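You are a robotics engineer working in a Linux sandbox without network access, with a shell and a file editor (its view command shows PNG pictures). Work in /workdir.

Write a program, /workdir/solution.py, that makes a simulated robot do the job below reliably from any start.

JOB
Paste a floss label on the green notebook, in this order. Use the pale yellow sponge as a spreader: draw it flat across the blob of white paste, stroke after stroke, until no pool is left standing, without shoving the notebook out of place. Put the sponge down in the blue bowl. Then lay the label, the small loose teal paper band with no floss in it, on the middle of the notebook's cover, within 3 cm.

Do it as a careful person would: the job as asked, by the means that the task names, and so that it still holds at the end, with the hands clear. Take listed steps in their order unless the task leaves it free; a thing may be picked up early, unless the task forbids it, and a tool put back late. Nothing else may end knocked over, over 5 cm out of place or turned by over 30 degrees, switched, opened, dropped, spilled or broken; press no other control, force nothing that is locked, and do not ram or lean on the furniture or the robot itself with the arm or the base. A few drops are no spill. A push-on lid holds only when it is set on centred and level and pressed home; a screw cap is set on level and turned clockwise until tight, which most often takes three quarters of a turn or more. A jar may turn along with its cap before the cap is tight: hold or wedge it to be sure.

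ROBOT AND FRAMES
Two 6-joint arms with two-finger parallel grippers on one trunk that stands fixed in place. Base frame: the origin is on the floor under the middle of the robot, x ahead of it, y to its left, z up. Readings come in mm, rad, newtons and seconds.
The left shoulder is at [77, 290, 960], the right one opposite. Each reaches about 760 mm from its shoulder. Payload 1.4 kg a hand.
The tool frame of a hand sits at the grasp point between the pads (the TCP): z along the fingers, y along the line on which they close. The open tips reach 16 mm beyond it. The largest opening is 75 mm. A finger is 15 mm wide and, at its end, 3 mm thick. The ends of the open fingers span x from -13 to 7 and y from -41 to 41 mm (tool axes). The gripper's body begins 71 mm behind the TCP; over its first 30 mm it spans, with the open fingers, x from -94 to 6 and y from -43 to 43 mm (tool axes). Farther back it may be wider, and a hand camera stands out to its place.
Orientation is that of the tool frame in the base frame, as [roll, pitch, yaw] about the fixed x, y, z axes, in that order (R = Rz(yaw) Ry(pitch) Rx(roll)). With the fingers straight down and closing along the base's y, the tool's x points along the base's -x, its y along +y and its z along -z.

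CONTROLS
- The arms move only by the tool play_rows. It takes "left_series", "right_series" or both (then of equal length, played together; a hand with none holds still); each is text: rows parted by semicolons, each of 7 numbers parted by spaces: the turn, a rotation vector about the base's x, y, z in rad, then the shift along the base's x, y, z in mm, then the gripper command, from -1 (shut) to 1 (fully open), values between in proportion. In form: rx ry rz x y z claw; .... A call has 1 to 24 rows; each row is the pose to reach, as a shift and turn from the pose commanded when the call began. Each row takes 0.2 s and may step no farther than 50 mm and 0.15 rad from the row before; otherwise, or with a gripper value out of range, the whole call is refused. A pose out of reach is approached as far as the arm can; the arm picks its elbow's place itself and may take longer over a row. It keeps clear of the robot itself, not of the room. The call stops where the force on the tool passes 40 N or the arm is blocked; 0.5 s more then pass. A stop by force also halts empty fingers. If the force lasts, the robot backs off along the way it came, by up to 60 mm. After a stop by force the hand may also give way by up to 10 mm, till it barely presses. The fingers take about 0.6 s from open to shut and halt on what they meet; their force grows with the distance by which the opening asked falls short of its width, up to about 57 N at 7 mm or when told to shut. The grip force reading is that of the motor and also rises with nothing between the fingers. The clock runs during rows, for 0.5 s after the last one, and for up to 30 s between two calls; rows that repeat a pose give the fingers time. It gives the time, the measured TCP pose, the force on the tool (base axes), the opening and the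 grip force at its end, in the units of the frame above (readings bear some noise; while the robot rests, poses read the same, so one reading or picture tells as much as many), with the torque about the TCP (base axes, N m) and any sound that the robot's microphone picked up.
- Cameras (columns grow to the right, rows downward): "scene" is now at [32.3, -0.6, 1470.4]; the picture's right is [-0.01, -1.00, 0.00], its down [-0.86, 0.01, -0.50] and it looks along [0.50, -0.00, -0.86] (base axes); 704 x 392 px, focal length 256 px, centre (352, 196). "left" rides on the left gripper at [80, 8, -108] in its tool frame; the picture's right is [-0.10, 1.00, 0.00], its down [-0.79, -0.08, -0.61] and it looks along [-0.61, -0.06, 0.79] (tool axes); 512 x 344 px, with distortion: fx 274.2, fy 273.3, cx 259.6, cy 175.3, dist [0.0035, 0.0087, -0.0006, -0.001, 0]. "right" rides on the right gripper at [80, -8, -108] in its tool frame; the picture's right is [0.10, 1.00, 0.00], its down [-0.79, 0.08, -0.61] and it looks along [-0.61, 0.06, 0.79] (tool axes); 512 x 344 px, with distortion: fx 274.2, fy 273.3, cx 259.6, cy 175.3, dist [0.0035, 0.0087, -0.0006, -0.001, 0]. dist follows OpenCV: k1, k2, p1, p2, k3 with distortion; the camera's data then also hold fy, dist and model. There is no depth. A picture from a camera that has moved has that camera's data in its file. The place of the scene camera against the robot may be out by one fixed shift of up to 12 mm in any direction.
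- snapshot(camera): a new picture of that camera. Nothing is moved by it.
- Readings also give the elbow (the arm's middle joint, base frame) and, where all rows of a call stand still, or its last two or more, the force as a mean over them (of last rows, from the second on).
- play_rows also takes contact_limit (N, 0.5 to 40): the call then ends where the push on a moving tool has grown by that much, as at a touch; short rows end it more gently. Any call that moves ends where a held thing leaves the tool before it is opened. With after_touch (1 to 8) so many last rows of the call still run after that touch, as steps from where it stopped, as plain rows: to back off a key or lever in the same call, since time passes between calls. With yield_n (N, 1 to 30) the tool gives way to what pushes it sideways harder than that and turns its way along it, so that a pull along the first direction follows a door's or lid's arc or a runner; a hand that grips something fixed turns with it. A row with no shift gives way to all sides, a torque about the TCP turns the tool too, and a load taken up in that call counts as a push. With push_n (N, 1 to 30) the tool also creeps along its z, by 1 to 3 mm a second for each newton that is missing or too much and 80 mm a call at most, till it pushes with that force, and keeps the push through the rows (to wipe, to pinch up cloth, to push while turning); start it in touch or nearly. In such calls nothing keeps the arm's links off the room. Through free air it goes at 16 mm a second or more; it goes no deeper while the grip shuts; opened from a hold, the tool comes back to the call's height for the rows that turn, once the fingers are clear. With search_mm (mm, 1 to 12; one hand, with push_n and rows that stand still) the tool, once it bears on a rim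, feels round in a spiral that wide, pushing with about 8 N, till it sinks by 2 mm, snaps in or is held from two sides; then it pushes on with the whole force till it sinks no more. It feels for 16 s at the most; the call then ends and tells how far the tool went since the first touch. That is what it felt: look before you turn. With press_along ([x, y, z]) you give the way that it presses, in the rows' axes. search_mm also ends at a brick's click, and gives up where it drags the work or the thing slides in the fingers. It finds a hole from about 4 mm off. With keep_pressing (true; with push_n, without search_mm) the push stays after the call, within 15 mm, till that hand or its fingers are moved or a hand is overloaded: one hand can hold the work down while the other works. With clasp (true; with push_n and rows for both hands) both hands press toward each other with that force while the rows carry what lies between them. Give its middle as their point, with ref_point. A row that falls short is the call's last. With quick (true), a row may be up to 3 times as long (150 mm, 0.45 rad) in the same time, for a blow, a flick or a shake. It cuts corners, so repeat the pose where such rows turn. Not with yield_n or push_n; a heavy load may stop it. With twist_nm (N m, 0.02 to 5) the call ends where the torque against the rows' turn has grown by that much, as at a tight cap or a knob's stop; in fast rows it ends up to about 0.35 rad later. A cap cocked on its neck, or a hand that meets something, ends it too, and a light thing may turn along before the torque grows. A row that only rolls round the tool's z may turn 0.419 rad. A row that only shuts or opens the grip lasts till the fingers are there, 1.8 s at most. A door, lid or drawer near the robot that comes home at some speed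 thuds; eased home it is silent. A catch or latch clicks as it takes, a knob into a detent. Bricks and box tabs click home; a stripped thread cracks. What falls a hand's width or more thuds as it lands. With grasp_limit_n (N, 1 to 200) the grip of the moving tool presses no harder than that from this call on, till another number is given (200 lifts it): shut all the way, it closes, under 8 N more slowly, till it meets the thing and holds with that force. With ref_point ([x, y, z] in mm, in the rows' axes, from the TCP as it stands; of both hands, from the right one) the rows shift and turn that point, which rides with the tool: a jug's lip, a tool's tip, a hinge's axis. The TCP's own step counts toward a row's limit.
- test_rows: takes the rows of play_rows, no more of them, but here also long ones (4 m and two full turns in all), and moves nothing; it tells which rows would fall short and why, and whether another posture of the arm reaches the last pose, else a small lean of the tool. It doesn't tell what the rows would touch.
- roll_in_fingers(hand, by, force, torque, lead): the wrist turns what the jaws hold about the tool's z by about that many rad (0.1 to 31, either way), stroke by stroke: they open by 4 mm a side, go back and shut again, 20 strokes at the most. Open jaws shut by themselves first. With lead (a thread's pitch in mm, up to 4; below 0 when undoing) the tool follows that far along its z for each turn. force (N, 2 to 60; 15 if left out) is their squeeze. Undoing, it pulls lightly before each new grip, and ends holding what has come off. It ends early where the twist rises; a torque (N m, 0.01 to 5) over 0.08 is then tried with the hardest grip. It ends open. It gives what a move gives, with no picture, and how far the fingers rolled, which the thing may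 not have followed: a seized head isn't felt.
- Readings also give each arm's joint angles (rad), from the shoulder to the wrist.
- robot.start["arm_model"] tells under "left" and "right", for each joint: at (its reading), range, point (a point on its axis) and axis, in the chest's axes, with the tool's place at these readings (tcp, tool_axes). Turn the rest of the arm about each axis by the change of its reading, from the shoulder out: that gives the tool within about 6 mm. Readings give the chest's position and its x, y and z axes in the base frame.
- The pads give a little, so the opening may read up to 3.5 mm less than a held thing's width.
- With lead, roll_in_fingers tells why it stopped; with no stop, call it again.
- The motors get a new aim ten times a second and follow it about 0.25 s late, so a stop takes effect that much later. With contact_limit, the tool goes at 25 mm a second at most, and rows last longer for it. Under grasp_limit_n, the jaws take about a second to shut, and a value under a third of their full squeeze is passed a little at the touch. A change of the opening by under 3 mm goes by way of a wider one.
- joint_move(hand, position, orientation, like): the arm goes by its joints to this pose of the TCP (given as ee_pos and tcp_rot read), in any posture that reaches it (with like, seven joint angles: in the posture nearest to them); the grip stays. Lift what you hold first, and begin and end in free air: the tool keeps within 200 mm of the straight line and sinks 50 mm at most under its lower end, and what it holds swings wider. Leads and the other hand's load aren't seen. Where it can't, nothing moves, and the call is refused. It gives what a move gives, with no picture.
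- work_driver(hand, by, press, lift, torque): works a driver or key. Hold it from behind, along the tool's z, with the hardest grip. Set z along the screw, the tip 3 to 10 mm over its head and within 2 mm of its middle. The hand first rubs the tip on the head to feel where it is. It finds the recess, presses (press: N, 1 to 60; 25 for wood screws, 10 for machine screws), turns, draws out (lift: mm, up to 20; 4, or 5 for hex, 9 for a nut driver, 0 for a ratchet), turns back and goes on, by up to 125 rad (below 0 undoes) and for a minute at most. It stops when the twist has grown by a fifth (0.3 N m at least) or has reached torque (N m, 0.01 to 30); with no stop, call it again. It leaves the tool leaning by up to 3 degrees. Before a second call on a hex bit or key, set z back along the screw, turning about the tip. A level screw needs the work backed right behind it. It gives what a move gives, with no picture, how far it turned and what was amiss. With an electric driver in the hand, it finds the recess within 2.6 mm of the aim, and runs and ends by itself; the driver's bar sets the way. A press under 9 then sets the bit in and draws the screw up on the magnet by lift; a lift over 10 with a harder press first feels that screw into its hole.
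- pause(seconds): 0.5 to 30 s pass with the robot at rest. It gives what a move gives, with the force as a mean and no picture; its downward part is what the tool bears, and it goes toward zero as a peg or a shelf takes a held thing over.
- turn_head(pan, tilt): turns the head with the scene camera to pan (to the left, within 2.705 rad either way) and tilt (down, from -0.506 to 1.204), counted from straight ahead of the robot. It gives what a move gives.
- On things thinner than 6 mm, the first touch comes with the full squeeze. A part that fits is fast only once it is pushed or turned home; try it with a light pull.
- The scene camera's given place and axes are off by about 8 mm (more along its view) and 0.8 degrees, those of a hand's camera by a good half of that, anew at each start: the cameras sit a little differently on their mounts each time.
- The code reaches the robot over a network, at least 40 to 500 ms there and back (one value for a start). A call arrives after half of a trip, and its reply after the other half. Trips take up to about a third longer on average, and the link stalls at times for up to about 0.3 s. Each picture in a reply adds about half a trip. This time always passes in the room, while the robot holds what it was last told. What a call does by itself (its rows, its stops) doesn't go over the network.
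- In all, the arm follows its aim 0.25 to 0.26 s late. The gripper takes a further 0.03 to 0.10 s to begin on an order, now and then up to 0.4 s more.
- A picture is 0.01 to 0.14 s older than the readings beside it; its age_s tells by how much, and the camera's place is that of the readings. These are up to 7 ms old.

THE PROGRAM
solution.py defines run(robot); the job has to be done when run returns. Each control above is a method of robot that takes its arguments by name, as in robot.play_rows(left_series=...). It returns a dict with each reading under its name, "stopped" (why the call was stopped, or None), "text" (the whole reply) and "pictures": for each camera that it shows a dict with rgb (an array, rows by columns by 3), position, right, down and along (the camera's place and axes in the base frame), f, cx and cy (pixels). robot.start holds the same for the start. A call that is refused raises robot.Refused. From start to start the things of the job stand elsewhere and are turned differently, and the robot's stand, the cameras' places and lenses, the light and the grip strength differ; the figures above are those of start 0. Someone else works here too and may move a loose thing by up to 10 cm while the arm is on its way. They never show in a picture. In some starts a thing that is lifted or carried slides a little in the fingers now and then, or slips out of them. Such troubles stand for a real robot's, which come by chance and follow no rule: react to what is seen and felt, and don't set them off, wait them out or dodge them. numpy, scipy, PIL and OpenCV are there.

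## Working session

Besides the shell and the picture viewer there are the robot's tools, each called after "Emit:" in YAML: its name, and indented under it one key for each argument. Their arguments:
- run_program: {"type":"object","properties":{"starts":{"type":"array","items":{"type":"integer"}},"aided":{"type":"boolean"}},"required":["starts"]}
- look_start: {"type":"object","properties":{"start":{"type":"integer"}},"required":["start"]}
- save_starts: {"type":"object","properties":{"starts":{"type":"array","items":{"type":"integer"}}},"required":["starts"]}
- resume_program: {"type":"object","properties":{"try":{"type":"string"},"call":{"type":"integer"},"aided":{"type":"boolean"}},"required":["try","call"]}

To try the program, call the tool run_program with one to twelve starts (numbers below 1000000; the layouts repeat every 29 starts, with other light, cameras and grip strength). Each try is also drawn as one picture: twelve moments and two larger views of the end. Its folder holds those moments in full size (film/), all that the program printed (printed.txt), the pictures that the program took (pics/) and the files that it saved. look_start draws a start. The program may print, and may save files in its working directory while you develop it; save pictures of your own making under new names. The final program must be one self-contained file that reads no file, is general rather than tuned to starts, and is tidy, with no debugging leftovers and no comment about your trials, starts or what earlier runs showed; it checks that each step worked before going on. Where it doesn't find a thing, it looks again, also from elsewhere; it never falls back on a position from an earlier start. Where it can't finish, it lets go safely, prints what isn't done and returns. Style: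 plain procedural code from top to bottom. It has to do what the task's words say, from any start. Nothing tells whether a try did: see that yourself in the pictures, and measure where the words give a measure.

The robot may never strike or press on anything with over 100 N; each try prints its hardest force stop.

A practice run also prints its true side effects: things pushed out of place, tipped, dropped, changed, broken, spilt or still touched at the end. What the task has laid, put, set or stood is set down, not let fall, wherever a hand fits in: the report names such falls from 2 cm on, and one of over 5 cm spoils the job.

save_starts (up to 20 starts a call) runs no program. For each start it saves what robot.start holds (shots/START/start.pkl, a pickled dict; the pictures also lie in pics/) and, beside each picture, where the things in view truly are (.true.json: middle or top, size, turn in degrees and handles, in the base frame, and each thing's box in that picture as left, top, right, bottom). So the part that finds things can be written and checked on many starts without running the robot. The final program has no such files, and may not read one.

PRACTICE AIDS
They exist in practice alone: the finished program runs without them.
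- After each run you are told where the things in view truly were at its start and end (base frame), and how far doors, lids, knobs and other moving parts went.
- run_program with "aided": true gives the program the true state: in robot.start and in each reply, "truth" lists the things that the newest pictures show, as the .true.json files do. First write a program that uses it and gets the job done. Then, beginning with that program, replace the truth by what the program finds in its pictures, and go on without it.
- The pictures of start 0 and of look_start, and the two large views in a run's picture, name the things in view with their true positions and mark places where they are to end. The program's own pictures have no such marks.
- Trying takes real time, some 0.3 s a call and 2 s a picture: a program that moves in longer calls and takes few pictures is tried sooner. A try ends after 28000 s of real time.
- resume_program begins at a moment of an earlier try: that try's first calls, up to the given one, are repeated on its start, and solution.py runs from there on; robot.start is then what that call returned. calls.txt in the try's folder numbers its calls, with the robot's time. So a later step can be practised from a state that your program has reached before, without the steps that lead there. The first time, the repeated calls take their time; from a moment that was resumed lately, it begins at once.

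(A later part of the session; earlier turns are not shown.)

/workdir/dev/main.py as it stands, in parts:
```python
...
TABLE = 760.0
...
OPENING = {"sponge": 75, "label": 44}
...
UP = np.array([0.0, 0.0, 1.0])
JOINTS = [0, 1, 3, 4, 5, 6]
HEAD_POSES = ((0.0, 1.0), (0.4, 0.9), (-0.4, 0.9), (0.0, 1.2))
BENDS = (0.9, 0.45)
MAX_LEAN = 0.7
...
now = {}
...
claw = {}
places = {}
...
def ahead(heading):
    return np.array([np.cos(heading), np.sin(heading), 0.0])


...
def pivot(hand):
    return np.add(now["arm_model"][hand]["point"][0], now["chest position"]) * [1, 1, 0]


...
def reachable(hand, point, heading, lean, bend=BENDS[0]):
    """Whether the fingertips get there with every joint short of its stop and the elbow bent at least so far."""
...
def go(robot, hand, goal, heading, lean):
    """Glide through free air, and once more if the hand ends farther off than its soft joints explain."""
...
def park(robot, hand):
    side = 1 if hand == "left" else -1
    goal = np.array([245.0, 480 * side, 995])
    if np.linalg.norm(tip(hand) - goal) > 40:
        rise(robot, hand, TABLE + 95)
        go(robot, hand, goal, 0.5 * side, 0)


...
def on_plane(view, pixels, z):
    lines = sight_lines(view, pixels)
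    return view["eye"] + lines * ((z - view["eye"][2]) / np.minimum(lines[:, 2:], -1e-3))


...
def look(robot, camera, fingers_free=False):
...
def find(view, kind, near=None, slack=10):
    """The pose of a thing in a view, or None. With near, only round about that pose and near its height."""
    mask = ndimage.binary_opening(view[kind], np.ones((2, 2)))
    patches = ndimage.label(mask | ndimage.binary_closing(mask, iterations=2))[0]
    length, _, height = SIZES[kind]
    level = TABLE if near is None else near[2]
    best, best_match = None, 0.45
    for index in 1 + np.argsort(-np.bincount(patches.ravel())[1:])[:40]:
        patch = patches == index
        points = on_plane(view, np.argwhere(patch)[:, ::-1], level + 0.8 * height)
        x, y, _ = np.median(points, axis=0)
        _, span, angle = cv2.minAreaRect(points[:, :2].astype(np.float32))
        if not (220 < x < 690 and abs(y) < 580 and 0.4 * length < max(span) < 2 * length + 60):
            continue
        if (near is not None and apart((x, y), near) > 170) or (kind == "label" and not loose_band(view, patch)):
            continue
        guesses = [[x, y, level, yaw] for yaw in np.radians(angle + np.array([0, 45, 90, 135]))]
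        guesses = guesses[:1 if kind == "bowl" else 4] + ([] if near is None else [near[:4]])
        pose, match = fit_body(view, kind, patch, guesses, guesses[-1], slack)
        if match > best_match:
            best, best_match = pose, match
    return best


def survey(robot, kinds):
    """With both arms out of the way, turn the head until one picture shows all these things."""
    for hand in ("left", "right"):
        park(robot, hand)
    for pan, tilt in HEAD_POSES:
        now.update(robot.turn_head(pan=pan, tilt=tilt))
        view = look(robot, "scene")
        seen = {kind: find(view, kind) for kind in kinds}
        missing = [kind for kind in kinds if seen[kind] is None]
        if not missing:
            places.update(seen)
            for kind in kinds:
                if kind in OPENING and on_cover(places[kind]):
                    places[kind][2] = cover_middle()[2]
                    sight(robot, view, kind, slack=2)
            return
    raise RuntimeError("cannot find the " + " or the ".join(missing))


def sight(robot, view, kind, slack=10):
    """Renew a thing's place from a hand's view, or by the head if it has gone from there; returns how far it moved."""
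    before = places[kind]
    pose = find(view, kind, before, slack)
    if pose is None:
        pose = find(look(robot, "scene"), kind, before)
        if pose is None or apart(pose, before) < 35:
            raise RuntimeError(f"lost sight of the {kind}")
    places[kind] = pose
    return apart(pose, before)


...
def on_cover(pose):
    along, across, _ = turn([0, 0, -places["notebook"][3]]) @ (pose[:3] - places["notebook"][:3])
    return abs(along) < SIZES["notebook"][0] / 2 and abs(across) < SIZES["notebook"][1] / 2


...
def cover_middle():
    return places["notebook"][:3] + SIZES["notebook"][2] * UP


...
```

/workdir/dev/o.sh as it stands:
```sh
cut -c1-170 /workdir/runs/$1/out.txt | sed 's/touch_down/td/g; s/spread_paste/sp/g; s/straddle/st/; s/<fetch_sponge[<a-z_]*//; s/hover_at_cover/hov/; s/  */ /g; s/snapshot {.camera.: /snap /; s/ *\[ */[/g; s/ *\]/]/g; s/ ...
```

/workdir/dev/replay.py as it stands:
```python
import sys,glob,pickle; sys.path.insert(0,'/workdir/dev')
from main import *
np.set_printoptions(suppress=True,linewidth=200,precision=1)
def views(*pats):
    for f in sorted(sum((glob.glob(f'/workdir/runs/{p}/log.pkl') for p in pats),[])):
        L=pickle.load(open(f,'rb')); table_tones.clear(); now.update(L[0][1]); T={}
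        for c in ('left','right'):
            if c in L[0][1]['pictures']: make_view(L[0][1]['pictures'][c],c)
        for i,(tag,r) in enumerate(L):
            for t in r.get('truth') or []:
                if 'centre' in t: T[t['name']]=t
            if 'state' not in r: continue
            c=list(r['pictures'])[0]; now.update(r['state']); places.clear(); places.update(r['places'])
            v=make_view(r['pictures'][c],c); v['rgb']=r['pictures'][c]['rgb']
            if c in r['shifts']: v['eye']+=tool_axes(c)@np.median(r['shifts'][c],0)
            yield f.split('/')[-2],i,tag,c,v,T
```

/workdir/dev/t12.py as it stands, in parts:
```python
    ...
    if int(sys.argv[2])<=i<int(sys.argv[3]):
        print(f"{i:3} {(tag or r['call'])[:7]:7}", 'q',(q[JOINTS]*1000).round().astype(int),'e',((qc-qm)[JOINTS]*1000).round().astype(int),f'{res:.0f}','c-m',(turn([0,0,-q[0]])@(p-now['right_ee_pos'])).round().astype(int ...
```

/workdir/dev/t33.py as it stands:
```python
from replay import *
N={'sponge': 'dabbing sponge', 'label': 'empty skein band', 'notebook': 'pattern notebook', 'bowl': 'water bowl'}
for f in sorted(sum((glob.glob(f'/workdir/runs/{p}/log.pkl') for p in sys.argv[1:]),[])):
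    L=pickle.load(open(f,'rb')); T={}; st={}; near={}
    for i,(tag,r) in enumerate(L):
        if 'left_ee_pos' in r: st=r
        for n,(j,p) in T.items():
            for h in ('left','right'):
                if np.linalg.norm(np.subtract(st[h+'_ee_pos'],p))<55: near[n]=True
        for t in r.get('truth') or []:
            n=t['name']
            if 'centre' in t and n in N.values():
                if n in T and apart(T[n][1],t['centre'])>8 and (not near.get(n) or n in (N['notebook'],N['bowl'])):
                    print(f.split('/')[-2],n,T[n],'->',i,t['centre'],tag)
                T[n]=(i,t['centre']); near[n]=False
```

```bash
cd /workdir/dev; python t33.py '0*' | grep -E "notebook|bowl|straddle|survey" | grep -v 012_start7 | cut -c1-150 | head -12
python - <<'EOF'
s=open('main.py').read()
s=s.replace('''HEAD_POSES = ((0.0, 1.0), (0.4, 0.9), (-0.4, 0.9), (0.0, 1.2))
''','''OUTLOOKS = (("scene", 0, 1.0), ("scene", 0.4, 0.9), ("scene", -0.4, 0.9), ("scene", 0, 1.15),
            ("right", 0.4, 0.35), ("left", 0, 0.35), ("right", -0.1, 0.35), ("left", -0.6, 0.35))
''')
old=s[s.index('def survey(robot, kinds):'):s.index('def sight(robot')]
new='''def outlook(robot, camera, way, tilt):
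    """A view of the table from the head, or from a hand that is raised over it for that."""
    if camera == "scene":
        now.update(robot.turn_head(pan=way, tilt=tilt))
        return look(robot, camera)
    claw[camera] = 1.0
    go(robot, camera, pivot(camera) + 260 * ahead(way) + (TABLE + 190) * UP, way, tilt)
    view = look(robot, camera, fingers_free=True)
    park(robot, camera)
    return view


def survey(robot, kinds):
    """With both arms out of the way, look from one outlook after another until all these things are found."""
    for hand in ("left", "right"):
        park(robot, hand)
    missing = set(kinds)
    for camera, way, tilt in OUTLOOKS:
        view = outlook(robot, camera, way, tilt)
        seen = {kind: pose for kind in kinds if (pose := find(view, kind)) is not None}
        if missing & seen.keys():
            places.update(seen)
            missing -= seen.keys()
            for kind in seen.keys() & OPENING.keys():
                if "notebook" in places and on_cover(places[kind]):
                    places[kind][2] = cover_middle()[2]
                    sight(robot, view, kind, slack=2)
        if not missing:
            return
    raise RuntimeError("cannot find the " + " or the ".join(sorted(missing)))


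'''
s=s.replace(old,new)
s=s.replace('''    best, best_match = None, 0.45
''','''    best, best_match = None, 0.65 if near is None and kind != "label" else 0.45
''')
open('main.py','w').write(s)
EOF
python -V; cat > e8.py <<'EOF'

# experiment: the head sees neither sponge nor label
_mv = make_view
def make_view(picture, camera):
    v = _mv(picture, camera)
    if camera == "scene":
        v["sponge"][:] = False; v["label"][:] = False
    return v
EOF
cat main.py e8.py wrap.py > ../solution.py
```

```text
005_start0 pattern notebook (22, [540.0, 50.0, 766.0]) -> 23 [464.0, 78.0, 766.0]  ~>[417.  -13.8 851.7]
012_start6 pattern notebook (118, [544.0, 43.0, 766.0]) -> 119 [557.0, 32.0, 766.0] go<straddle<pick_up
Python 3.13.15
```

Emit:
run_program:
  starts: [27,26,14,11]
  aided: true

```text
start 27: the program ran to its end; ended at 225 s after 143 calls; force stops 0; side effects: none; picture: runs/022_start27/film.png
truly, at the start (base frame, mm): dabbing sponge middle [417.0, -230.0, 774.0]; water bowl top [498.0, -404.0, 765.0], turned -125.0 degrees; empty skein band middle [406.0, 377.0, 763.0], turned 123.0 degrees; pattern notebook middle [490.0, 50.0, 766.0], turned 0.0 degrees; water bowl middle [498.0, -404.0, 788.0], turned -125.0 degrees; winder crank middle [634.0, -530.0, 823.0], turned to 0.0 degrees (shut 0.0, open 360.0); winder chuck middle [665.0, -430.0, 806.0], turned to 0.0 degrees (shut 0.0, open 360.0)
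truly, at the end (base frame, mm): dabbing sponge middle [504.0, -406.0, 779.0]; water bowl top [498.0, -404.0, 765.0], turned -125.0 degrees; empty skein band middle [487.0, 46.0, 776.0], turned 130.0 degrees; pattern notebook middle [490.0, 50.0, 766.0], turned 0.0 degrees; water bowl middle [498.0, -404.0, 788.0], turned -125.0 degrees; winder crank middle [634.0, -530.0, 823.0], turned to 0.0 degrees (shut 0.0, open 360.0)
truly, parts that move: winder crank turns from 0 (shut) to 360 (open) degrees: 0 at the start, 0 to 0 on the way, 0 at the end; winder chuck turns from 0 (shut) to 360 (open) degrees: 0 at the start, 0 to 0 on the way, 0 at the end; practice hoop screw turns from -360 (shut) to 0 (open) degrees: 0 at the start, 0 to 0 on the way, 0 at the end
Done: the label lies 9 mm from the middle of the cover.

start 26: the program ran to its end; ended at 220 s after 144 calls; force stops 0; side effects: none; picture: runs/022_start26/film.png
truly, at the start (base frame, mm): dabbing sponge middle [369.0, -154.0, 774.0]; water bowl top [342.0, -312.0, 765.0], turned -93.0 degrees; empty skein band middle [530.0, 310.0, 763.0], turned 106.0 degrees; pattern notebook middle [425.0, 42.0, 766.0], turned 180.0 degrees; water bowl middle [342.0, -312.0, 788.0], turned -93.0 degrees; practice hoop middle [640.0, -148.0, 765.0], turned -70.0 degrees; floss cone middle [615.0, -320.0, 824.0], turned -90.0 degrees
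truly, at the end (base frame, mm): dabbing sponge middle [348.0, -308.0, 779.0]; water bowl top [342.0, -312.0, 765.0], turned -93.0 degrees; empty skein band middle [416.0, 34.0, 776.0], turned 119.0 degrees; pattern notebook middle [425.0, 42.0, 766.0], turned 180.0 degrees; water bowl middle [342.0, -312.0, 788.0], turned -93.0 degrees; winder crank middle [584.0, -530.0, 823.0], turned to 0.0 degrees (shut 0.0, open 360.0); winder chuck middle [615.0, -430.0, 806.0], turned to 0.0 degrees (shut 0.0, open 360.0); floss cone middle [615.0, -320.0, 824.0], turned -90.0 degrees
truly, parts that move: winder crank turns from 0 (shut) to 360 (open) degrees: 0 at the start, 0 to 0 on the way, 0 at the end; winder chuck turns from 0 (shut) to 360 (open) degrees: 0 at the start, 0 to 0 on the way, 0 at the end; practice hoop screw turns from -360 (shut) to 0 (open) degrees: 0 at the start, 0 to 0 on the way, 0 at the end; hoop thumb screw turns from -360 (shut) to 360 (open) degrees: -0 at the start, -0 to -0 on the way, -0 at the end
Done: the label lies 3 mm from the middle of the cover.

start 14: the program ran to its end; ended at 214 s after 144 calls; force stops 0; side effects: none; picture: runs/022_start14/film.png
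truly, at the start (base frame, mm): dabbing sponge middle [520.0, -177.0, 774.0]; water bowl top [510.0, -393.0, 765.0], turned -49.0 degrees; empty skein band middle [583.0, 138.0, 763.0], turned -160.0 degrees; pattern notebook middle [540.0, 0.0, 766.0], turned 0.0 degrees; water bowl middle [510.0, -393.0, 788.0], turned -49.0 degrees
truly, at the end (base frame, mm): dabbing sponge middle [507.0, -396.0, 779.0]; water bowl top [510.0, -393.0, 765.0], turned -49.0 degrees; empty skein band middle [548.0, -2.0, 776.0], turned 131.0 degrees; pattern notebook middle [540.0, 0.0, 766.0], turned 0.0 degrees; water bowl middle [510.0, -393.0, 788.0], turned -49.0 degrees
truly, parts that move: winder chuck turns from 0 (shut) to 360 (open) degrees: 0 at the start, 0 to 0 on the way, 0 at the end; winder crank turns from 0 (shut) to 360 (open) degrees: 0 at the start, 0 to 0 on the way, 0 at the end
Done: the label lies 15 mm from the middle of the cover.

start 11: the program ran to its end; ended at 321 s after 185 calls; force stops 0; side effects: none; picture: runs/022_start11/film.png
truly, at the start (base frame, mm): dabbing sponge middle [317.0, -200.0, 774.0]; water bowl top [407.0, -394.0, 765.0], turned 141.0 degrees; empty skein band middle [299.0, 224.0, 763.0], turned -141.0 degrees; pattern notebook middle [440.0, 50.0, 766.0], turned 0.0 degrees; water bowl middle [407.0, -394.0, 788.0], turned 141.0 degrees; floss cone middle [615.0, -320.0, 824.0], turned -90.0 degrees; winder chuck middle [615.0, -430.0, 806.0], turned to 0.0 degrees (shut 0.0, open 360.0); practice hoop middle [640.0, -148.0, 765.0], turned -70.0 degrees; winder crank middle [584.0, -530.0, 823.0], turned to 0.0 degrees (shut 0.0, open 360.0); empty spool middle [715.0, -350.0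, 780.0], turned -90.0 degrees; empty spool middle [730.0, -305.0, 780.0], turned -90.0 degrees
truly, at the end (base frame, mm): dabbing sponge middle [409.0, -397.0, 779.0]; water bowl top [407.0, -394.0, 765.0], turned 141.0 degrees; empty skein band middle [299.0, 224.0, 763.0], turned -141.0 degrees; pattern notebook middle [440.0, 50.0, 766.0], turned 0.0 degrees; water bowl middle [407.0, -394.0, 788.0], turned 141.0 degrees; winder crank middle [584.0, -530.0, 823.0], turned to 0.0 degrees (shut 0.0, open 360.0); winder chuck middle [615.0, -430.0, 806.0], turned to 0.0 degrees (shut 0.0, open 360.0); floss cone middle [615.0, -320.0, 824.0], turned -90.0 degrees
truly, parts that move: winder chuck turns from 0 (shut) to 360 (open) degrees: 0 at the start, 0 to 0 on the way, 0 at the end; winder crank turns from 0 (shut) to 360 (open) degrees: 0 at the start, 0 to 0 on the way, 0 at the end; practice hoop screw turns from -360 (shut) to 0 (open) degrees: 0 at the start, 0 to 0 on the way, 0 at the end
Trying to lay the label on the cover: cannot find the label
Trying to lay the label on the cover: cannot find the label
Trying to lay the label on the cover: cannot find the label
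Trying to lay the label on the cover: cannot find the label
Trying to lay the label on the cover: cannot find the label
Not done: lay the label on the cover
```

```bash
cd /workdir/dev; python - <<'EOF'
from replay import *
from PIL import Image
ims=[]
for run,i,tag,c,v,T in views('022_start11'):
    if c!='scene' and 'outlook' in tag and 'label' in tag and len(ims)<4:
        ims.append(cv2.resize(v['rgb'],None,fx=.75,fy=.75)); print(i,c,on_plane(v,[[256,0],[256,130],[0,0],[511,0]],760)[:,:2].round().tolist())
Image.fromarray(np.vstack([np.hstack(ims[:2]),np.hstack(ims[2:])])).save('../pics/h.png')
EOF
```

```text
95 right [[319.0, -199.0], [477.0, -117.0], [438.0, -409.0], [209.0, 5.0]]
98 left [[346.0, 303.0], [523.0, 284.0], [323.0, 74.0], [374.0, 544.0]]
101 right [[334.0, -338.0], [513.0, -341.0], [338.0, -580.0], [335.0, -107.0]]
104 left [[294.0, 141.0], [429.0, 26.0], [146.0, -36.0], [453.0, 325.0]]
```

View /workdir/pics/h.png

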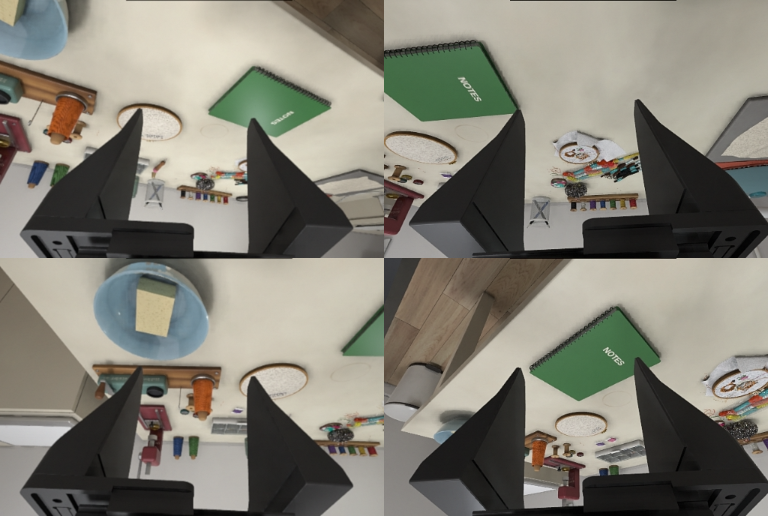

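```bash
cd /workdir/dev; python - <<'EOF'
s=open('main.py').read()
s=s.replace('''            ("right", 0.4, 0.35), ("left", 0, 0.35), ("right", -0.1, 0.35), ("left", -0.6, 0.35))''','''            ("right", 0.5, 0.4), ("left", 0, 0.4), ("right", 0.2, 0.05), ("left", -0.2, 0.05),
            ("right", -0.1, 0.4), ("left", -0.6, 0.4))''')
s=s.replace("pivot(camera) + 260 * ahead(way)","pivot(camera) + 230 * ahead(way)")
open('main.py','w').write(s)
from replay import *
L=pickle.load(open('../runs/022_start11/log.pkl','rb')); now.update(L[0][1])
print([reachable(c,pivot(c)+230*ahead(w)+950*UP,w,t) for c,w,t in OUTLOOKS if c!='scene'])
L=pickle.load(open('../runs/005_start0/log.pkl','rb'))
for i in range(19,27):
    tag,r=L[i]; print(i,tag,r.get('t'),r.get('right_ee_pos'),r.get('right_finger_gap'),r.get('stopped'),[(t['name'][:9],t['centre'],t.get('yaw')) for t in r.get('truth') or [] if t['name'] in('pattern notebook','dabbing sponge')])
EOF
ls ../runs/005_start0; head -c 600 ../runs/005_start0/printed.txt
```

```text
[True, True, True, True, True, True]
19  ~>[392.5  26.6 947.8] 29.5 [391.5, 26.7, 936.1] 75.0 None [('dabbing s', [485.0, -141.0, 774.0], None), ('pattern n', [540.0, 50.0, 766.0], 0.0)]
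20 nb None None None None [('dabbing s', [485.0, -141.0, 774.0], None), ('pattern n', [540.0, 50.0, 766.0], 0.0)]
21  ~>[517.2 -24.7 852.6] 33.5 [515.2, -25.6, 862.3] 75.0 None [('dabbing s', [485.0, -141.0, 774.0], None), ('pattern n', [540.0, 50.0, 766.0], 0.0)]
22 nb None None None None [('dabbing s', [485.0, -141.0, 774.0], None), ('pattern n', [540.0, 50.0, 766.0], 0.0)]
23  ~>[417.  -13.8 851.7] 36.7 [417.1, -14.1, 844.0] 75.0 None [('dabbing s', [485.0, -141.0, 774.0], None), ('pattern n', [464.0, 78.0, 766.0], 3.0)]
24 nb None None None None [('dabbing s', [485.0, -141.0, 774.0], None), ('pattern n', [464.0, 78.0, 766.0], 3.0)]
25  ~>[395.7  27.2 919.9] 38.8 [394.4, 26.0, 926.5] 75.0 None [('dabbing s', [485.0, -141.0, 774.0], None), ('pattern n', [464.0, 78.0, 766.0], 3.0)]
26 nb None None None None [('dabbing s', [485.0, -141.0, 774.0], None), ('pattern n', [464.0, 78.0, 766.0], 3.0)]
calls.txt
film.png
log.pkl
printed.txt
solution.py
 ~>[ 250  480 1010] t 2.6 left [248.4, 479.4, 1004.9] [-0.1  0.5 28.8] F [3.2, 1.8, -0.2] T [0.01, -0.09, 0.04] gap 75.3 0.0 None
 ~>[ 250 -480 1010] t 4.3 right [249.0, -478.7, 1010.1] [ -0.1   0.1 -28. ] F [-3.5, 2.7, -2.2] T [-0.1, 0.03, 0.05] gap 75.1 0.0 None
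 ~>[427.6 -76.7 926.2] t 10.0 right [427.7, -78.7, 928.1] [ 0.4 -9.  35.6] F [-1.2, -1.5, 0.6] T [-0.01, 0.07, 0.07] gap 75.1 0.0 None
 ~>[495.1  33.1 894.8] t 12.3 right [494.5, 31.9, 895.8] [  0.2 -25.1  36. ] F [-11.1, -9.1, -2.8] T [0.05, -0.04, 0.09] gap 75.1 0.0 None
 ~>[410.6  -4.3 919.2] t 14.3 right [412.3, -2.5, 913.6] [ -0
```

```bash
cd /workdir/dev; cat > e9.py <<'EOF'

# experiment: what was seen in the survey is out of date
_pick = pick_up
_rng = np.random.default_rng()
_stale = set()
def pick_up(robot, hand, kind, lean):
    if kind not in _stale:
        _stale.add(kind)
        for k in (kind, "notebook") + (("bowl",) if kind == "sponge" else ()):
            d = 90 * ahead(_rng.uniform(0, 7)); places[k][:3] += d; places[k][3] += _rng.uniform(-.4, .4)
            print("stale", k, d[:2].round())
    _pick(robot, hand, kind, lean)
EOF
cat main.py e9.py wrap.py > ../solution.py
```

```text
(no output)
```

Emit:
run_program:
  starts: [0,1,3,4,5,8,9]
  aided: true

```text
start 0: the program ran to its end; ended at 243 s after 147 calls; force stops 0; side effects: dabbing sponge was let fall 4 cm into its place; picture: runs/023_start0/film.png
truly, at the start (base frame, mm): dabbing sponge middle [485.0, -141.0, 774.0]; water bowl top [563.0, -369.0, 765.0], turned 86.0 degrees; pattern notebook middle [540.0, 50.0, 766.0], turned 0.0 degrees; water bowl middle [563.0, -369.0, 788.0], turned 86.0 degrees
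truly, at the end (base frame, mm): dabbing sponge middle [564.0, -370.0, 779.0]; water bowl top [563.0, -369.0, 765.0], turned 86.0 degrees; empty skein band middle [542.0, 52.0, 776.0], turned -43.0 degrees; pattern notebook middle [540.0, 50.0, 766.0], turned 0.0 degrees; water bowl middle [563.0, -369.0, 788.0], turned 86.0 degrees
truly, parts that move: winder chuck turns from 0 (shut) to 360 (open) degrees: 0 at the start, 0 to 0 on the way, 0 at the end; winder crank turns from 0 (shut) to 360 (open) degrees: 0 at the start, 0 to 0 on the way, 0 at the end
stale sponge [-85. -29.]
stale notebook [-1. 90.]
stale bowl [41. 80.]
Trying to spread the paste: a place is out of the right hand's reach
stale label [-44.  79.]
stale notebook [ 49. -75.]
Done: the label lies 3 mm from the middle of the cover.

start 1: the program ran to its end; ended at 165 s after 126 calls; force stops 0; side effects: none; picture: runs/023_start1/film.png
truly, at the start (base frame, mm): dabbing sponge middle [432.0, -203.0, 774.0]; water bowl top [514.0, -400.0, 765.0], turned -155.0 degrees; empty skein band middle [432.0, 453.0, 763.0], turned 115.0 degrees; pattern notebook middle [497.0, 63.0, 766.0], turned -97.0 degrees; water bowl middle [514.0, -400.0, 788.0], turned -155.0 degrees; floss cone middle [665.0, -320.0, 824.0], turned -90.0 degrees
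truly, at the end (base frame, mm): dabbing sponge middle [515.0, -403.0, 779.0]; water bowl top [514.0, -400.0, 765.0], turned -155.0 degrees; empty skein band middle [498.0, 58.0, 776.0], turned 136.0 degrees; pattern notebook middle [497.0, 63.0, 766.0], turned -97.0 degrees; water bowl middle [514.0, -400.0, 788.0], turned -155.0 degrees; winder crank middle [634.0, -530.0, 823.0], turned to 0.0 degrees (shut 0.0, open 360.0)
truly, parts that move: winder crank turns from 0 (shut) to 360 (open) degrees: 0 at the start, 0 to 0 on the way, 0 at the end; winder chuck turns from 0 (shut) to 360 (open) degrees: 0 at the start, 0 to 0 on the way, 0 at the end; hoop thumb screw turns from -360 (shut) to 360 (open) degrees: -0 at the start, -0 to -0 on the way, -0 at the end
stale sponge [-89. -10.]
stale notebook [47. 77.]
stale bowl [-84.  32.]
stale label [-28. -86.]
stale notebook [11. 89.]
Done: the label lies 5 mm from the middle of the cover.

start 3: the program ran to its end; ended at 154 s after 115 calls; force stops 0; side effects: none; picture: runs/023_start3/film.png
truly, at the start (base frame, mm): dabbing sponge middle [465.0, -183.0, 774.0]; water bowl top [494.0, -438.0, 765.0], turned -54.0 degrees; empty skein band middle [503.0, 347.0, 763.0], turned 106.0 degrees; pattern notebook middle [481.0, -8.0, 766.0], turned 175.0 degrees; water bowl middle [494.0, -438.0, 788.0], turned -54.0 degrees; winder crank middle [634.0, -580.0, 823.0], turned to 0.0 degrees (shut 0.0, open 360.0)
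truly, at the end (base frame, mm): dabbing sponge middle [498.0, -438.0, 779.0]; water bowl top [494.0, -438.0, 765.0], turned -54.0 degrees; empty skein band middle [478.0, -17.0, 776.0], turned 121.0 degrees; pattern notebook middle [481.0, -8.0, 766.0], turned 175.0 degrees; water bowl middle [494.0, -438.0, 788.0], turned -54.0 degrees; winder crank middle [634.0, -580.0, 823.0], turned to 0.0 degrees (shut 0.0, open 360.0)
truly, parts that move: winder crank turns from 0 (shut) to 360 (open) degrees: 0 at the start, 0 to 0 on the way, 0 at the end; winder chuck turns from 0 (shut) to 360 (open) degrees: 0 at the start, 0 to 0 on the way, 0 at the end; hoop thumb screw turns from -360 (shut) to 360 (open) degrees: -0 at the start, -0 to -0 on the way, -0 at the end; practice hoop screw turns from -360 (shut) to 0 (open) degrees: 0 at the start, 0 to 0 on the way, 0 at the end
stale sponge [85. 30.]
stale notebook [75. 50.]
stale bowl [84. 33.]
stale label [-89.  15.]
stale notebook [-49.  75.]
Done: the label lies 10 mm from the middle of the cover.

start 4: the program ran to its end; ended at 176 s after 111 calls; force stops 0; side effects: none; picture: runs/023_start4/film.png
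truly, at the start (base frame, mm): dabbing sponge middle [394.0, -89.0, 774.0]; water bowl top [400.0, -322.0, 765.0], turned 159.0 degrees; empty skein band middle [531.0, 306.0, 763.0], turned 179.0 degrees; pattern notebook middle [440.0, 100.0, 766.0], turned 0.0 degrees; water bowl middle [400.0, -322.0, 788.0], turned 159.0 degrees; floss cone middle [615.0, -270.0, 824.0], turned -90.0 degrees; practice hoop middle [640.0, -98.0, 765.0], turned -70.0 degrees; winder chuck middle [615.0, -380.0, 806.0], turned to 0.0 degrees (shut 0.0, open 360.0)
truly, at the end (base frame, mm): dabbing sponge middle [404.0, -325.0, 779.0]; water bowl top [400.0, -322.0, 765.0], turned 159.0 degrees; empty skein band middle [439.0, 98.0, 776.0], turned 132.0 degrees; pattern notebook middle [440.0, 100.0, 766.0], turned 0.0 degrees; water bowl middle [400.0, -322.0, 788.0], turned 159.0 degrees; winder crank middle [584.0, -480.0, 823.0], turned to 0.0 degrees (shut 0.0, open 360.0); winder chuck middle [615.0, -380.0, 806.0], turned to 0.0 degrees (shut 0.0, open 360.0)
truly, parts that move: winder chuck turns from 0 (shut) to 360 (open) degrees: 0 at the start, 0 to 0 on the way, 0 at the end; winder crank turns from 0 (shut) to 360 (open) degrees: 0 at the start, 0 to 0 on the way, 0 at the end; hoop thumb screw turns from -360 (shut) to 360 (open) degrees: -0 at the start, -0 to -0 on the way, -0 at the end
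stale sponge [71. 55.]
stale notebook [57. 70.]
stale bowl [-76.  47.]
stale label [-65. -62.]
stale notebook [-73.  53.]
Done: the label lies 2 mm from the middle of the cover.

start 5: the program ran to its end; ended at 243 s after 167 calls; force stops 0; side effects: none; picture: runs/023_start5/film.png
truly, at the start (base frame, mm): dabbing sponge middle [380.0, -185.0, 774.0]; water bowl top [446.0, -373.0, 765.0], turned -50.0 degrees; empty skein band middle [381.0, 227.0, 763.0], turned 103.0 degrees; pattern notebook middle [471.0, 3.0, 766.0], turned 172.0 degrees; water bowl middle [446.0, -373.0, 788.0], turned -50.0 degrees; floss cone middle [665.0, -370.0, 824.0], turned -90.0 degrees; practice hoop middle [690.0, -198.0, 765.0], turned -70.0 degrees
truly, at the end (base frame, mm): dabbing sponge middle [452.0, -372.0, 779.0]; water bowl top [446.0, -373.0, 765.0], turned -50.0 degrees; empty skein band middle [470.0, 6.0, 776.0], turned 126.0 degrees; pattern notebook middle [471.0, 3.0, 766.0], turned 172.0 degrees; water bowl middle [446.0, -373.0, 788.0], turned -50.0 degrees; winder crank middle [634.0, -580.0, 823.0], turned to 0.0 degrees (shut 0.0, open 360.0)
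truly, parts that move: winder crank turns from 0 (shut) to 360 (open) degrees: 0 at the start, 0 to 0 on the way, 0 at the end; winder chuck turns from 0 (shut) to 360 (open) degrees: 0 at the start, 0 to 0 on the way, 0 at the end; practice hoop screw turns from -360 (shut) to 0 (open) degrees: 0 at the start, 0 to 0 on the way, 0 at the end; hoop thumb screw turns from -360 (shut) to 360 (open) degrees: -0 at the start, -0 to -0 on the way, -0 at the end
stale sponge [ 49. -76.]
stale notebook [90. -9.]
stale bowl [-77.  47.]
stale label [25. 87.]
stale notebook [69. 58.]
Trying to lay the label on the cover: the label slipped out of the fingers
Trying to lay the label on the cover: the label slipped out of the fingers
Done: the label lies 5 mm from the middle of the cover.

start 8: the program ran to its end; ended at 210 s after 143 calls; force stops 0; side effects: none; picture: runs/023_start8/film.png
truly, at the start (base frame, mm): dabbing sponge middle [382.0, -104.0, 774.0]; water bowl top [362.0, -363.0, 765.0], turned -52.0 degrees; empty skein band middle [304.0, 411.0, 763.0], turned 60.0 degrees; pattern notebook middle [440.0, 50.0, 766.0], turned 0.0 degrees; water bowl middle [362.0, -363.0, 788.0], turned -52.0 degrees; practice hoop middle [640.0, -148.0, 765.0], turned -70.0 degrees; floss cone middle [615.0, -320.0, 824.0], turned -90.0 degrees
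truly, at the end (base frame, mm): dabbing sponge middle [366.0, -366.0, 779.0]; water bowl top [362.0, -363.0, 765.0], turned -52.0 degrees; empty skein band middle [436.0, 43.0, 776.0], turned -55.0 degrees; pattern notebook middle [440.0, 50.0, 766.0], turned 0.0 degrees; water bowl middle [362.0, -363.0, 788.0], turned -52.0 degrees; winder crank middle [584.0, -530.0, 823.0], turned to 0.0 degrees (shut 0.0, open 360.0); winder chuck middle [615.0, -430.0, 806.0], turned to 0.0 degrees (shut 0.0, open 360.0); floss cone middle [615.0, -320.0, 824.0], turned -90.0 degrees
truly, parts that move: winder crank turns from 0 (shut) to 360 (open) degrees: 0 at the start, 0 to 0 on the way, 0 at the end; winder chuck turns from 0 (shut) to 360 (open) degrees: 0 at the start, 0 to 0 on the way, 0 at the end; practice hoop screw turns from -360 (shut) to 0 (open) degrees: 0 at the start, 0 to 0 on the way, 0 at the end; hoop thumb screw turns from -360 (shut) to 360 (open) degrees: -0 at the start, -0 to -0 on the way, -0 at the end
stale sponge [-65.  62.]
stale notebook [-48.  76.]
stale bowl [82. 38.]
stale label [88. 18.]
stale notebook [ 61. -66.]
Trying to lay the label on the cover: the label slipped out of the fingers
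Done: the label lies 8 mm from the middle of the cover.

start 9: the program ran to its end; ended at 188 s after 115 calls; force stops 0; side effects: none; picture: runs/023_start9/film.png
truly, at the start (base frame, mm): dabbing sponge middle [367.0, -119.0, 774.0]; water bowl top [428.0, -388.0, 765.0], turned 7.0 degrees; empty skein band middle [465.0, 315.0, 763.0], turned 10.0 degrees; pattern notebook middle [490.0, 50.0, 766.0], turned 0.0 degrees; water bowl middle [428.0, -388.0, 788.0], turned 7.0 degrees; practice hoop middle [690.0, -148.0, 765.0], turned -70.0 degrees; floss cone middle [665.0, -320.0, 824.0], turned -90.0 degrees
truly, at the end (base frame, mm): dabbing sponge middle [435.0, -391.0, 779.0]; water bowl top [428.0, -388.0, 765.0], turned 7.0 degrees; empty skein band middle [492.0, 49.0, 776.0], turned -51.0 degrees; pattern notebook middle [490.0, 50.0, 766.0], turned 0.0 degrees; water bowl middle [428.0, -388.0, 788.0], turned 7.0 degrees; winder crank middle [634.0, -530.0, 823.0], turned to 0.0 degrees (shut 0.0, open 360.0)
truly, parts that move: winder crank turns from 0 (shut) to 360 (open) degrees: 0 at the start, 0 to 0 on the way, 0 at the end; winder chuck turns from 0 (shut) to 360 (open) degrees: 0 at the start, 0 to 0 on the way, 0 at the end; practice hoop screw turns from -360 (shut) to 0 (open) degrees: 0 at the start, 0 to 0 on the way, 0 at the end; hoop thumb screw turns from -360 (shut) to 360 (open) degrees: -0 at the start, -0 to -0 on the way, -0 at the end
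stale sponge [ 28. -86.]
stale notebook [-83.  34.]
stale bowl [-35. -83.]
stale label [-73.  53.]
stale notebook [ 23. -87.]
Done: the label lies 3 mm from the middle of the cover.
```

```bash
cd /workdir; sh dev/o.sh 023_start0 | grep -nE "stow|set_down|bowl|hov|withdraw|notebook" | cut -c1-150 | head -60
```

```text
6: find notebook[545.5 67.5 759.6 269.5 -0.3 -0.5] m[0.98] true[540, 50, 766] 0.0
8: find bowl[561.6 -352.7 758.8 30.4 0.3 -0.4] m[0.98] true[563, -369, 788] 86.0
44: 30 t51 r go<withdraw[472.8 -146 804.2][16 -35 -0] lag[-4 -2 -6] q 2.021 Fz -2.3 g 37.1 3.6 
45: 31 t53 r td<set_down[477.9 -143.7 785.6][16 -36 0] lag[1 1 5] q 2.04 Fz 2.4 g 37.1 3.3 
46: 32 t54 r sh<td<set_down[478.6 -143.8 781.8][16 -36 0] lag[2 1 6] q 2.04 Fz 2.3 g 37.1 3.4 
47: 33 t55 r sh<td<set_down[478.8 -143.7 778.2][16 -36 0] lag[2 1 6] q 2.042 Fz 2.3 g 37.1 3.4 
48: 34 t57 r sh<td<set_down[479.1 -143.3 773.9][16 -36 0] lag[3 1 6] q 2.046 Fz 2.2 g 37.1 3.3 
49: 35 t58 r sh<td<set_down[479.3 -142 770.8][16 -36 0] lag[3 2 7] q 2.047 Fz 3.0 g 37.1 3.6 
50: 36 t59 r sh<td<set_down[480.8 -142.7 768.7][16 -37 0] lag[4 2 9] q 2.051 Fz 2.9 g 37.1 3.9 
51: 37 t60 r sh<td<set_down[482 -142.5 766.8][16 -37 0] lag[5 2 11] q 2.051 Fz 4.1 g 36.9 4.1 
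52: 38 t62 r sh<set_down<withdraw[481 -142.8 768.3][16 -37 0] lag[4 2 1] q 2.051 Fz 0.0 g 37.0 4.1 
53: 39 t64 r set_gap<set_down<withdraw[479.8 -142.9 767.6][16 -37 0] lag[3 2 1] q 2.054 Fz -1.7 g 62.2 0.0 
59: find notebook[545.5 67.5 759.6 269.4 -0.3 -0.5] m[0.97] true[540, 50, 766] 0.0
61: find bowl[561.7 -352.7 758.9 30.4 0.3 -0.5] m[0.98] true[563, -369, 788] 86.0
91: 68 t114 r go<hov[585.2 8.2 816.5][30 -37 -0] lag[1 -1 5] q 0.951 Fz 0.2 g 37.0 2.9 
92: 69 snap 'right'} look<hov<sp
93: find notebook[547.3 54.8 760.2 269.9 0.4 0] m[0.91] true[540, 50, 766] 0.0
94: 70 t116 r go<hov[582.3 -1.2 806.9][30 -36 -0] lag[-3 3 -5] q 0.99 Fz -1.3 g 37.0 3.3 
95: 71 snap 'right'} look<hov<sp
96: find notebook[549 51.4 761.1 89.5 0.2 -0.1] m[0.93] true[540, 50, 766] 0.0
110: find notebook[542.7 54.6 761.7 89 -0.3 -0.6] m[0.96] true[540, 50, 766] 0.0
119: 90 t152 r go<hov[585.1 -3.8 827.8][29 -38 -0] lag[4 0 14] q 1.025 Fz -1.2 g 37.2 3.1 
120: 91 snap 'right'} look<hov<sp
121: find notebook[549.4 51.1 760.3 269.6 0.4 -0] m[0.99] true[540, 50, 766] 0.0
124: 93 t158 r go<stow_sponge[576.1 -273.7 860.9][3 -30 -1] lag[6 -1 12] q 1.353 Fz -1.9 g 37.2 3.3 
125: 94 snap 'right'} look<stow_sponge
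126: find bowl[558 -369.5 763.1 14.7 -1.4 -0] m[1] true[563, -369, 788] 86.0
127: 95 t160 r go<stow_sponge[563.5 -370.1 859.6][-8 -30 -1] lag[5 -1 11] q 1.408 Fz -0.6 g 37.2 3.2 
128: 96 snap 'right'} look<stow_sponge
129: find bowl[561.9 -371.3 758.7 9.8 -1.2 -0.2] m[0.99] true[563, -369, 788] 86.0
132: 97 t164 r td<set_down[565.2 -370 812.4][-8 -31 -1] lag[10 0 23] q 1.534 Fz 2.7 g 37.2 3.3 
133: 98 t165 r sh<td<set_down[565.4 -370.7 809.2][-8 -31 -1] lag[10 0 24] q 1.539 Fz 1.0 g 37.2 3.2 
134: 99 t167 r sh<set_down<stow_sponge[557.6 -370 814.3][-8 -29 -1] lag[2 0 5] q 1.525 Fz -2.8 g 37.2 4.0 
135:100 t168 r set_gap<set_down<stow_sponge[557.8 -369.9 815.3][-8 -29 -1] lag[3 0 6] q 1.52 Fz -2.0 g 62.0 0.1 
139:104 turn_head {'pan': 0, 'tilt': 1.0} outlook<survey<sponge_in_bowl<stow_spong
140:105 snap 'scene'} look<outlook<survey<sponge_in_bowl<stow_
141: find notebook[545.4 67.5 759.5 89.5 -0.4 -0.5] m[0.98] true[540, 50, 766] 0.0
143: find bowl[562.6 -353.6 757.6 73.3 0.2 0.1] m[0.84] true[563, -369, 788] 86.0
146: find notebook[545.4 67.5 759.5 89.5 -0.4 -0.5] m[0.98] true[540, 50, 766] 0.0
175:126 t212 l go<hov[595.5 -6 809.4][-29 -38 -0] lag[1 2 6] q 0.941 Fz 0.2 g 11.8 9.4 
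176:127 snap 'left'} look<hov<lay_label
177: find notebook[572.8 41.7 753.2 83.7 1.2 0.6] m[0.99] true[540, 50, 766] 0.0
178:128 t215 l go<hov[572.8 39.9 798.5][-27 -28 -0] lag[0 -2 1] q 0.897 Fz -0.3 g 11.8 10.0 
179:129 snap 'left'} look<hov<lay_label
180: find notebook[562.3 58.8 758.8 84.7 -1.7 -1.5] m[0.96] true[540, 50, 766] 0.0
181:130 t217 l go<hov[560.3 55.8 797][-26 -23 0] lag[-2 -3 -6] q 0.887 Fz -1.3 g 11.8 9.6 
182:131 snap 'left'} look<hov<lay_label
183: find notebook[548.4 51.9 759.9 86.5 2.3 -2.1] m[0.99] true[540, 50, 766] 0.0
184:132 t220 l go<hov[549.9 54.1 795.7][-27 -22 -0] lag[2 2 -8] q 0.904 Fz -1.1 g 11.8 10.1 
185:133 snap 'left'} look<hov<lay_label
186: find notebook[545.8 48.1 760.3 86.2 2.4 -2.4] m[0.98] true[540, 50, 766] 0.0
187:134 t222 l td<set_down[546.5 50.1 791.7][-27 -22 -0] lag[3 1 7] q 0.918 Fz 0.7 g 11.8 9.8 
188:135 t224 l sh<td<set_down[545 49.7 786.1][-27 -21 -0] lag[2 0 6] q 0.925 Fz 1.1 g 11.8 9.6 
189:136 t225 l sh<td<set_down[546.7 48.8 785.1][-27 -22 0] lag[4 -1 9] q 0.925 Fz 2.2 g 11.8 10.2 
190:137 t226 l sh<td<set_down[546.2 49.1 780.7][-27 -22 0] lag[3 0 8] q 0.932 Fz 2.4 g 11.8 10.2 
191:138 t227 l sh<td<set_down[545.3 49.5 776][-27 -22 0] lag[2 0 8] q 0.946 Fz 2.3 g 11.8 10.3 
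192:139 t229 l sh<td<set_down[545.5 49.5 775.6][-27 -22 0] lag[2 0 11] q 0.949 Fz 2.2 g 11.8 10.3 
193:140 t230 l sh<td<set_down[545.7 49.4 775.3][-27 -22 0] lag[3 0 15] q 0.949 Fz 5.3 g 11.8 10.0 
194:141 t231 l sh<set_down<lay_label[544.6 49.5 776][-27 -21 0] lag[1 0 1] q 0.946 Fz -0.1 g 11.8 10.1 
195:142 t233 l set_gap<set_down<lay_label[544.4 49.8 777.5][-27 -21 0] lag[1 0 2] q 0.937 Fz -0.2 g 30.1 0.0 
```

```bash
cd /workdir; sh dev/o.sh 023_start0 | sed -n 97,138p | cut -c1-130; python - <<'EOF'
import pickle
L=pickle.load(open('/workdir/runs/023_start0/log.pkl','rb'))
for i in (88,89,90,97): print(i,L[i][1]['text'][:330].replace('\n',' | '),'\n',L[i][1]['kw']['right_series'][-130:])
EOF
```

```text
 find_pool[546 55.3 773.1]
 find sponge[588.6 1 794.8 29 -1.1 0.2] m[0.94, 0] true[589, 2, 806] None
 sponge_offset[6.6 -1.2 -12.1]
 72 t120 r td<sp[562.9 11.7 787.7][32 -35 -0] lag[-2 -3 -9] q 1.084 Fz -2.0 g 37.0 3.0 
 73 t122 r sh<td<sp[564.3 12.8 787.6][32 -35 -0] lag[-1 -2 -6] q 1.086 Fz -0.1 g 37.0 2.9 
 74 t123 r sh<td<sp[564.9 13.2 787][32 -35 -0] lag[0 -2 -2] q 1.089 Fz 0.1 g 37.0 3.4 
 75 t124 r sh<td<sp[565.4 14 785.7][32 -36 -0] lag[0 -1 1] q 1.098 Fz 1.2 g 37.0 3.7 
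 76 t126 r sh<td<sp[567.1 14.8 786][32 -36 -0] lag[2 0 5] q 1.101 Fz 0.8 g 37.0 3.2 
 77 t127 r sh<td<sp[567.3 15.2 785][32 -37 -0] lag[2 0 8] q 1.107 Fz 2.1 g 37.0 3.5 
 78 t128 r sh<td<sp[568.4 15.8 784.7][32 -37 -0] lag[3 1 11] q 1.11 Fz 3.1 g 37.0 3.3 
 79 t129 r sh<td<sp[569.1 16.4 784][32 -37 -0] lag[4 1 15] q 1.114 Fz 3.1 g 37.1 4.0 
 80 t131 r sh<sp[568.6 16.2 784.4][32 -37 -0] lag[3 1 3] q 1.114 Fz 0.6 g 37.1 3.9 
 81 snap 'right'} look<sp
 find notebook[542.7 54.6 761.7 89 -0.3 -0.6] m[0.96] true[540, 50, 766] 0.0
 82 t135 r sp[517.5 85.9 786.6][40 -37 -0] lag[6 -2 6] q 1.105 Fz 0.4 g 37.2 3.7 
 83 t137 r sp[563.7 22.6 785.3][32 -37 1] lag[-1 7 4] q 1.107 Fz -1.4 g 37.2 3.3 
 84 t140 r sp[516.5 87.5 788.2][40 -37 -0] lag[5 0 7] q 1.1 Fz 0.4 g 37.2 3.6 
 85 t143 r sp[564.6 21.4 785.1][32 -37 1] lag[-1 6 4] q 1.103 Fz -0.5 g 37.2 3.4 
 86 t146 r sp[518.6 85 786.4][40 -37 -0] lag[7 -3 5] q 1.105 Fz 1.7 g 37.2 3.3 
 87 t149 r sp[563.9 23.1 785.1][32 -37 1] lag[-1 8 4] q 1.105 Fz 0.7 g 37.2 3.8 
 88 t150 r go<rise[558.3 15.5 799.6][32 -34 1] lag[-7 0 -16] q 1.061 Fz -4.2 g 37.2 3.7 
 89 t151 r go<rise[567 14.9 819.4][32 -37 -0] lag[2 0 3] q 1.054 Fz -2.4 g 37.2 3.4 
 90 t152 r go<hov[585.1 -3.8 827.8][29 -38 -0] lag[4 0 14] q 1.025 Fz -1.2 g 37.2 3.1 
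 91 snap 'right'} look<hov<sp
 find notebook[549.4 51.1 760.3 269.6 0.4 -0] m[0.99] true[540, 50, 766] 0.0
 find_pool None
 92 t155 r go<rise[584.7 -4.5 851.5][30 -36 -0] lag[4 -1 2] q 0.92 Fz -2.4 g 37.2 3.2 
 93 t158 r go<stow_sponge[576.1 -273.7 860.9][3 -30 -1] lag[6 -1 12] q 1.353 Fz -1.9 g 37.2 3.3 
 94 snap 'right'} look<stow_sponge
 find bowl[558 -369.5 763.1 14.7 -1.4 -0] m[1] true[563, -369, 788] 86.0
 95 t160 r go<stow_sponge[563.5 -370.1 859.6][-8 -30 -1] lag[5 -1 11] q 1.408 Fz -0.6 g 37.2 3.2 
 96 snap 'right'} look<stow_sponge
 find bowl[561.9 -371.3 758.7 9.8 -1.2 -0.2] m[0.99] true[563, -369, 788] 86.0
 find sponge[570.1 -371 848.3 173.3 0.9 6.2] m[0.95] true[574, -372, 863] None
 sponge_offset[6.7 -0 -11.4]
 97 t164 r td<set_down[565.2 -370 812.4][-8 -31 -1] lag[10 0 23] q 1.534 Fz 2.7 g 37.2 3.3 
 98 t165 r sh<td<set_down[565.4 -370.7 809.2][-8 -31 -1] lag[10 0 24] q 1.539 Fz 1.0 g 37.2 3.2 
 99 t167 r sh<set_down<stow_sponge[557.6 -370 814.3][-8 -29 -1] lag[2 0 5] q 1.525 Fz -2.8 g 37.2 4.0 
100 t168 r set_gap<set_down<stow_sponge[557.8 -369.9 815.3][-8 -29 -1] lag[3 0 6] q 1.52 Fz -2.0 g 62.0 0.1 
101 t170 r go<rise[559.4 -369.8 878.2][-8 -29 -1] lag[4 1 6] q 1.377 Fz -1.9 g 62.0 0.0 
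102 t174 r go<park[256.3 -481.3 1010.2][-29 -2 -0] lag[11 -1 15] q 1.475 Fz -0.3 g 62.0 0.1 
103 t175 r go<park[243.4 -478.3 994.9][-29 0 0] lag[-2 2 0] q 1.559 Fz 1.6 g 62.0 0.0 
88 t: 149.9 | left_ee_pos: [250.3, 482.6, 1010.4] | left_tcp_rot: [3.142, -0.002, -2.639] | left_wrist_force: [1.0, 0.8, 0.0] | left_ft_torque: [0.01, -0.01, -0.01] | left_finger_gap: 75.3 | left_gripper_force: 0.1 | left_joint angles: [-0.728, 0.138, 0.0, 1.557, 1.449, 1.571, -0.225] | left_elbow: [99.7, 336.0, 1220.7] | right_ee_pos: [555.0, 13.2, 
 0.00000 0.00000 0.00000 0.00000 0.00000 17.50000 -1.00000;0.00000 0.00000 0.00000 0.00000 0.00000 35.00000 -1.00000
89 t: 151.1 | left_ee_pos: [250.3, 482.6, 1010.5] | left_tcp_rot: [3.142, -0.002, -2.639] | left_wrist_force: [0.3, 0.7, 0.4] | left_ft_torque: [0.0, -0.04, 0.02] | left_finger_gap: 75.3 | left_gripper_force: 0.1 | left_joint angles: [-0.728, 0.138, 0.0, 1.557, 1.449, 1.571, -0.225] | left_elbow: [99.7, 336.0, 1220.7] | right_ee_pos: [563.0, 12.5, 8 
 0.00966 -0.03171 -0.00955 6.30427 -0.46473 16.28997 -1.00000
90 t: 152.4 | left_ee_pos: [250.4, 482.5, 1010.5] | left_tcp_rot: [3.142, -0.002, -2.639] | left_wrist_force: [-0.4, -0.2, -0.5] | left_ft_torque: [0.01, -0.02, -0.02] | left_finger_gap: 75.3 | left_gripper_force: 0.0 | left_joint angles: [-0.726, 0.138, 0.0, 1.557, 1.449, 1.571, -0.225] | left_elbow: [99.7, 336.0, 1220.7] | right_ee_pos: [580.7, -6 
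 -0.00000 0.00000 -0.04096 15.45804 -19.04305 -2.29209 -1.00000
97 t: 163.8 | left_ee_pos: [250.3, 482.6, 1010.6] | left_tcp_rot: [3.142, -0.002, -2.639] | left_wrist_force: [-0.4, 0.2, -1.0] | left_ft_torque: [0.02, 0.0, 0.0] | left_finger_gap: 75.3 | left_gripper_force: 0.1 | left_joint angles: [-0.728, 0.138, 0.0, 1.557, 1.449, 1.571, -0.225] | left_elbow: [99.7, 336.0, 1220.7] | right_ee_pos: [562.1, -369.3, 
 0000;-0.00000 0.00000 -0.00204 -2.34150 -0.69899 -49.90587 -1.00000;-0.00000 0.00000 -0.00245 -2.80990 -0.83768 -59.88704 -1.00000
```

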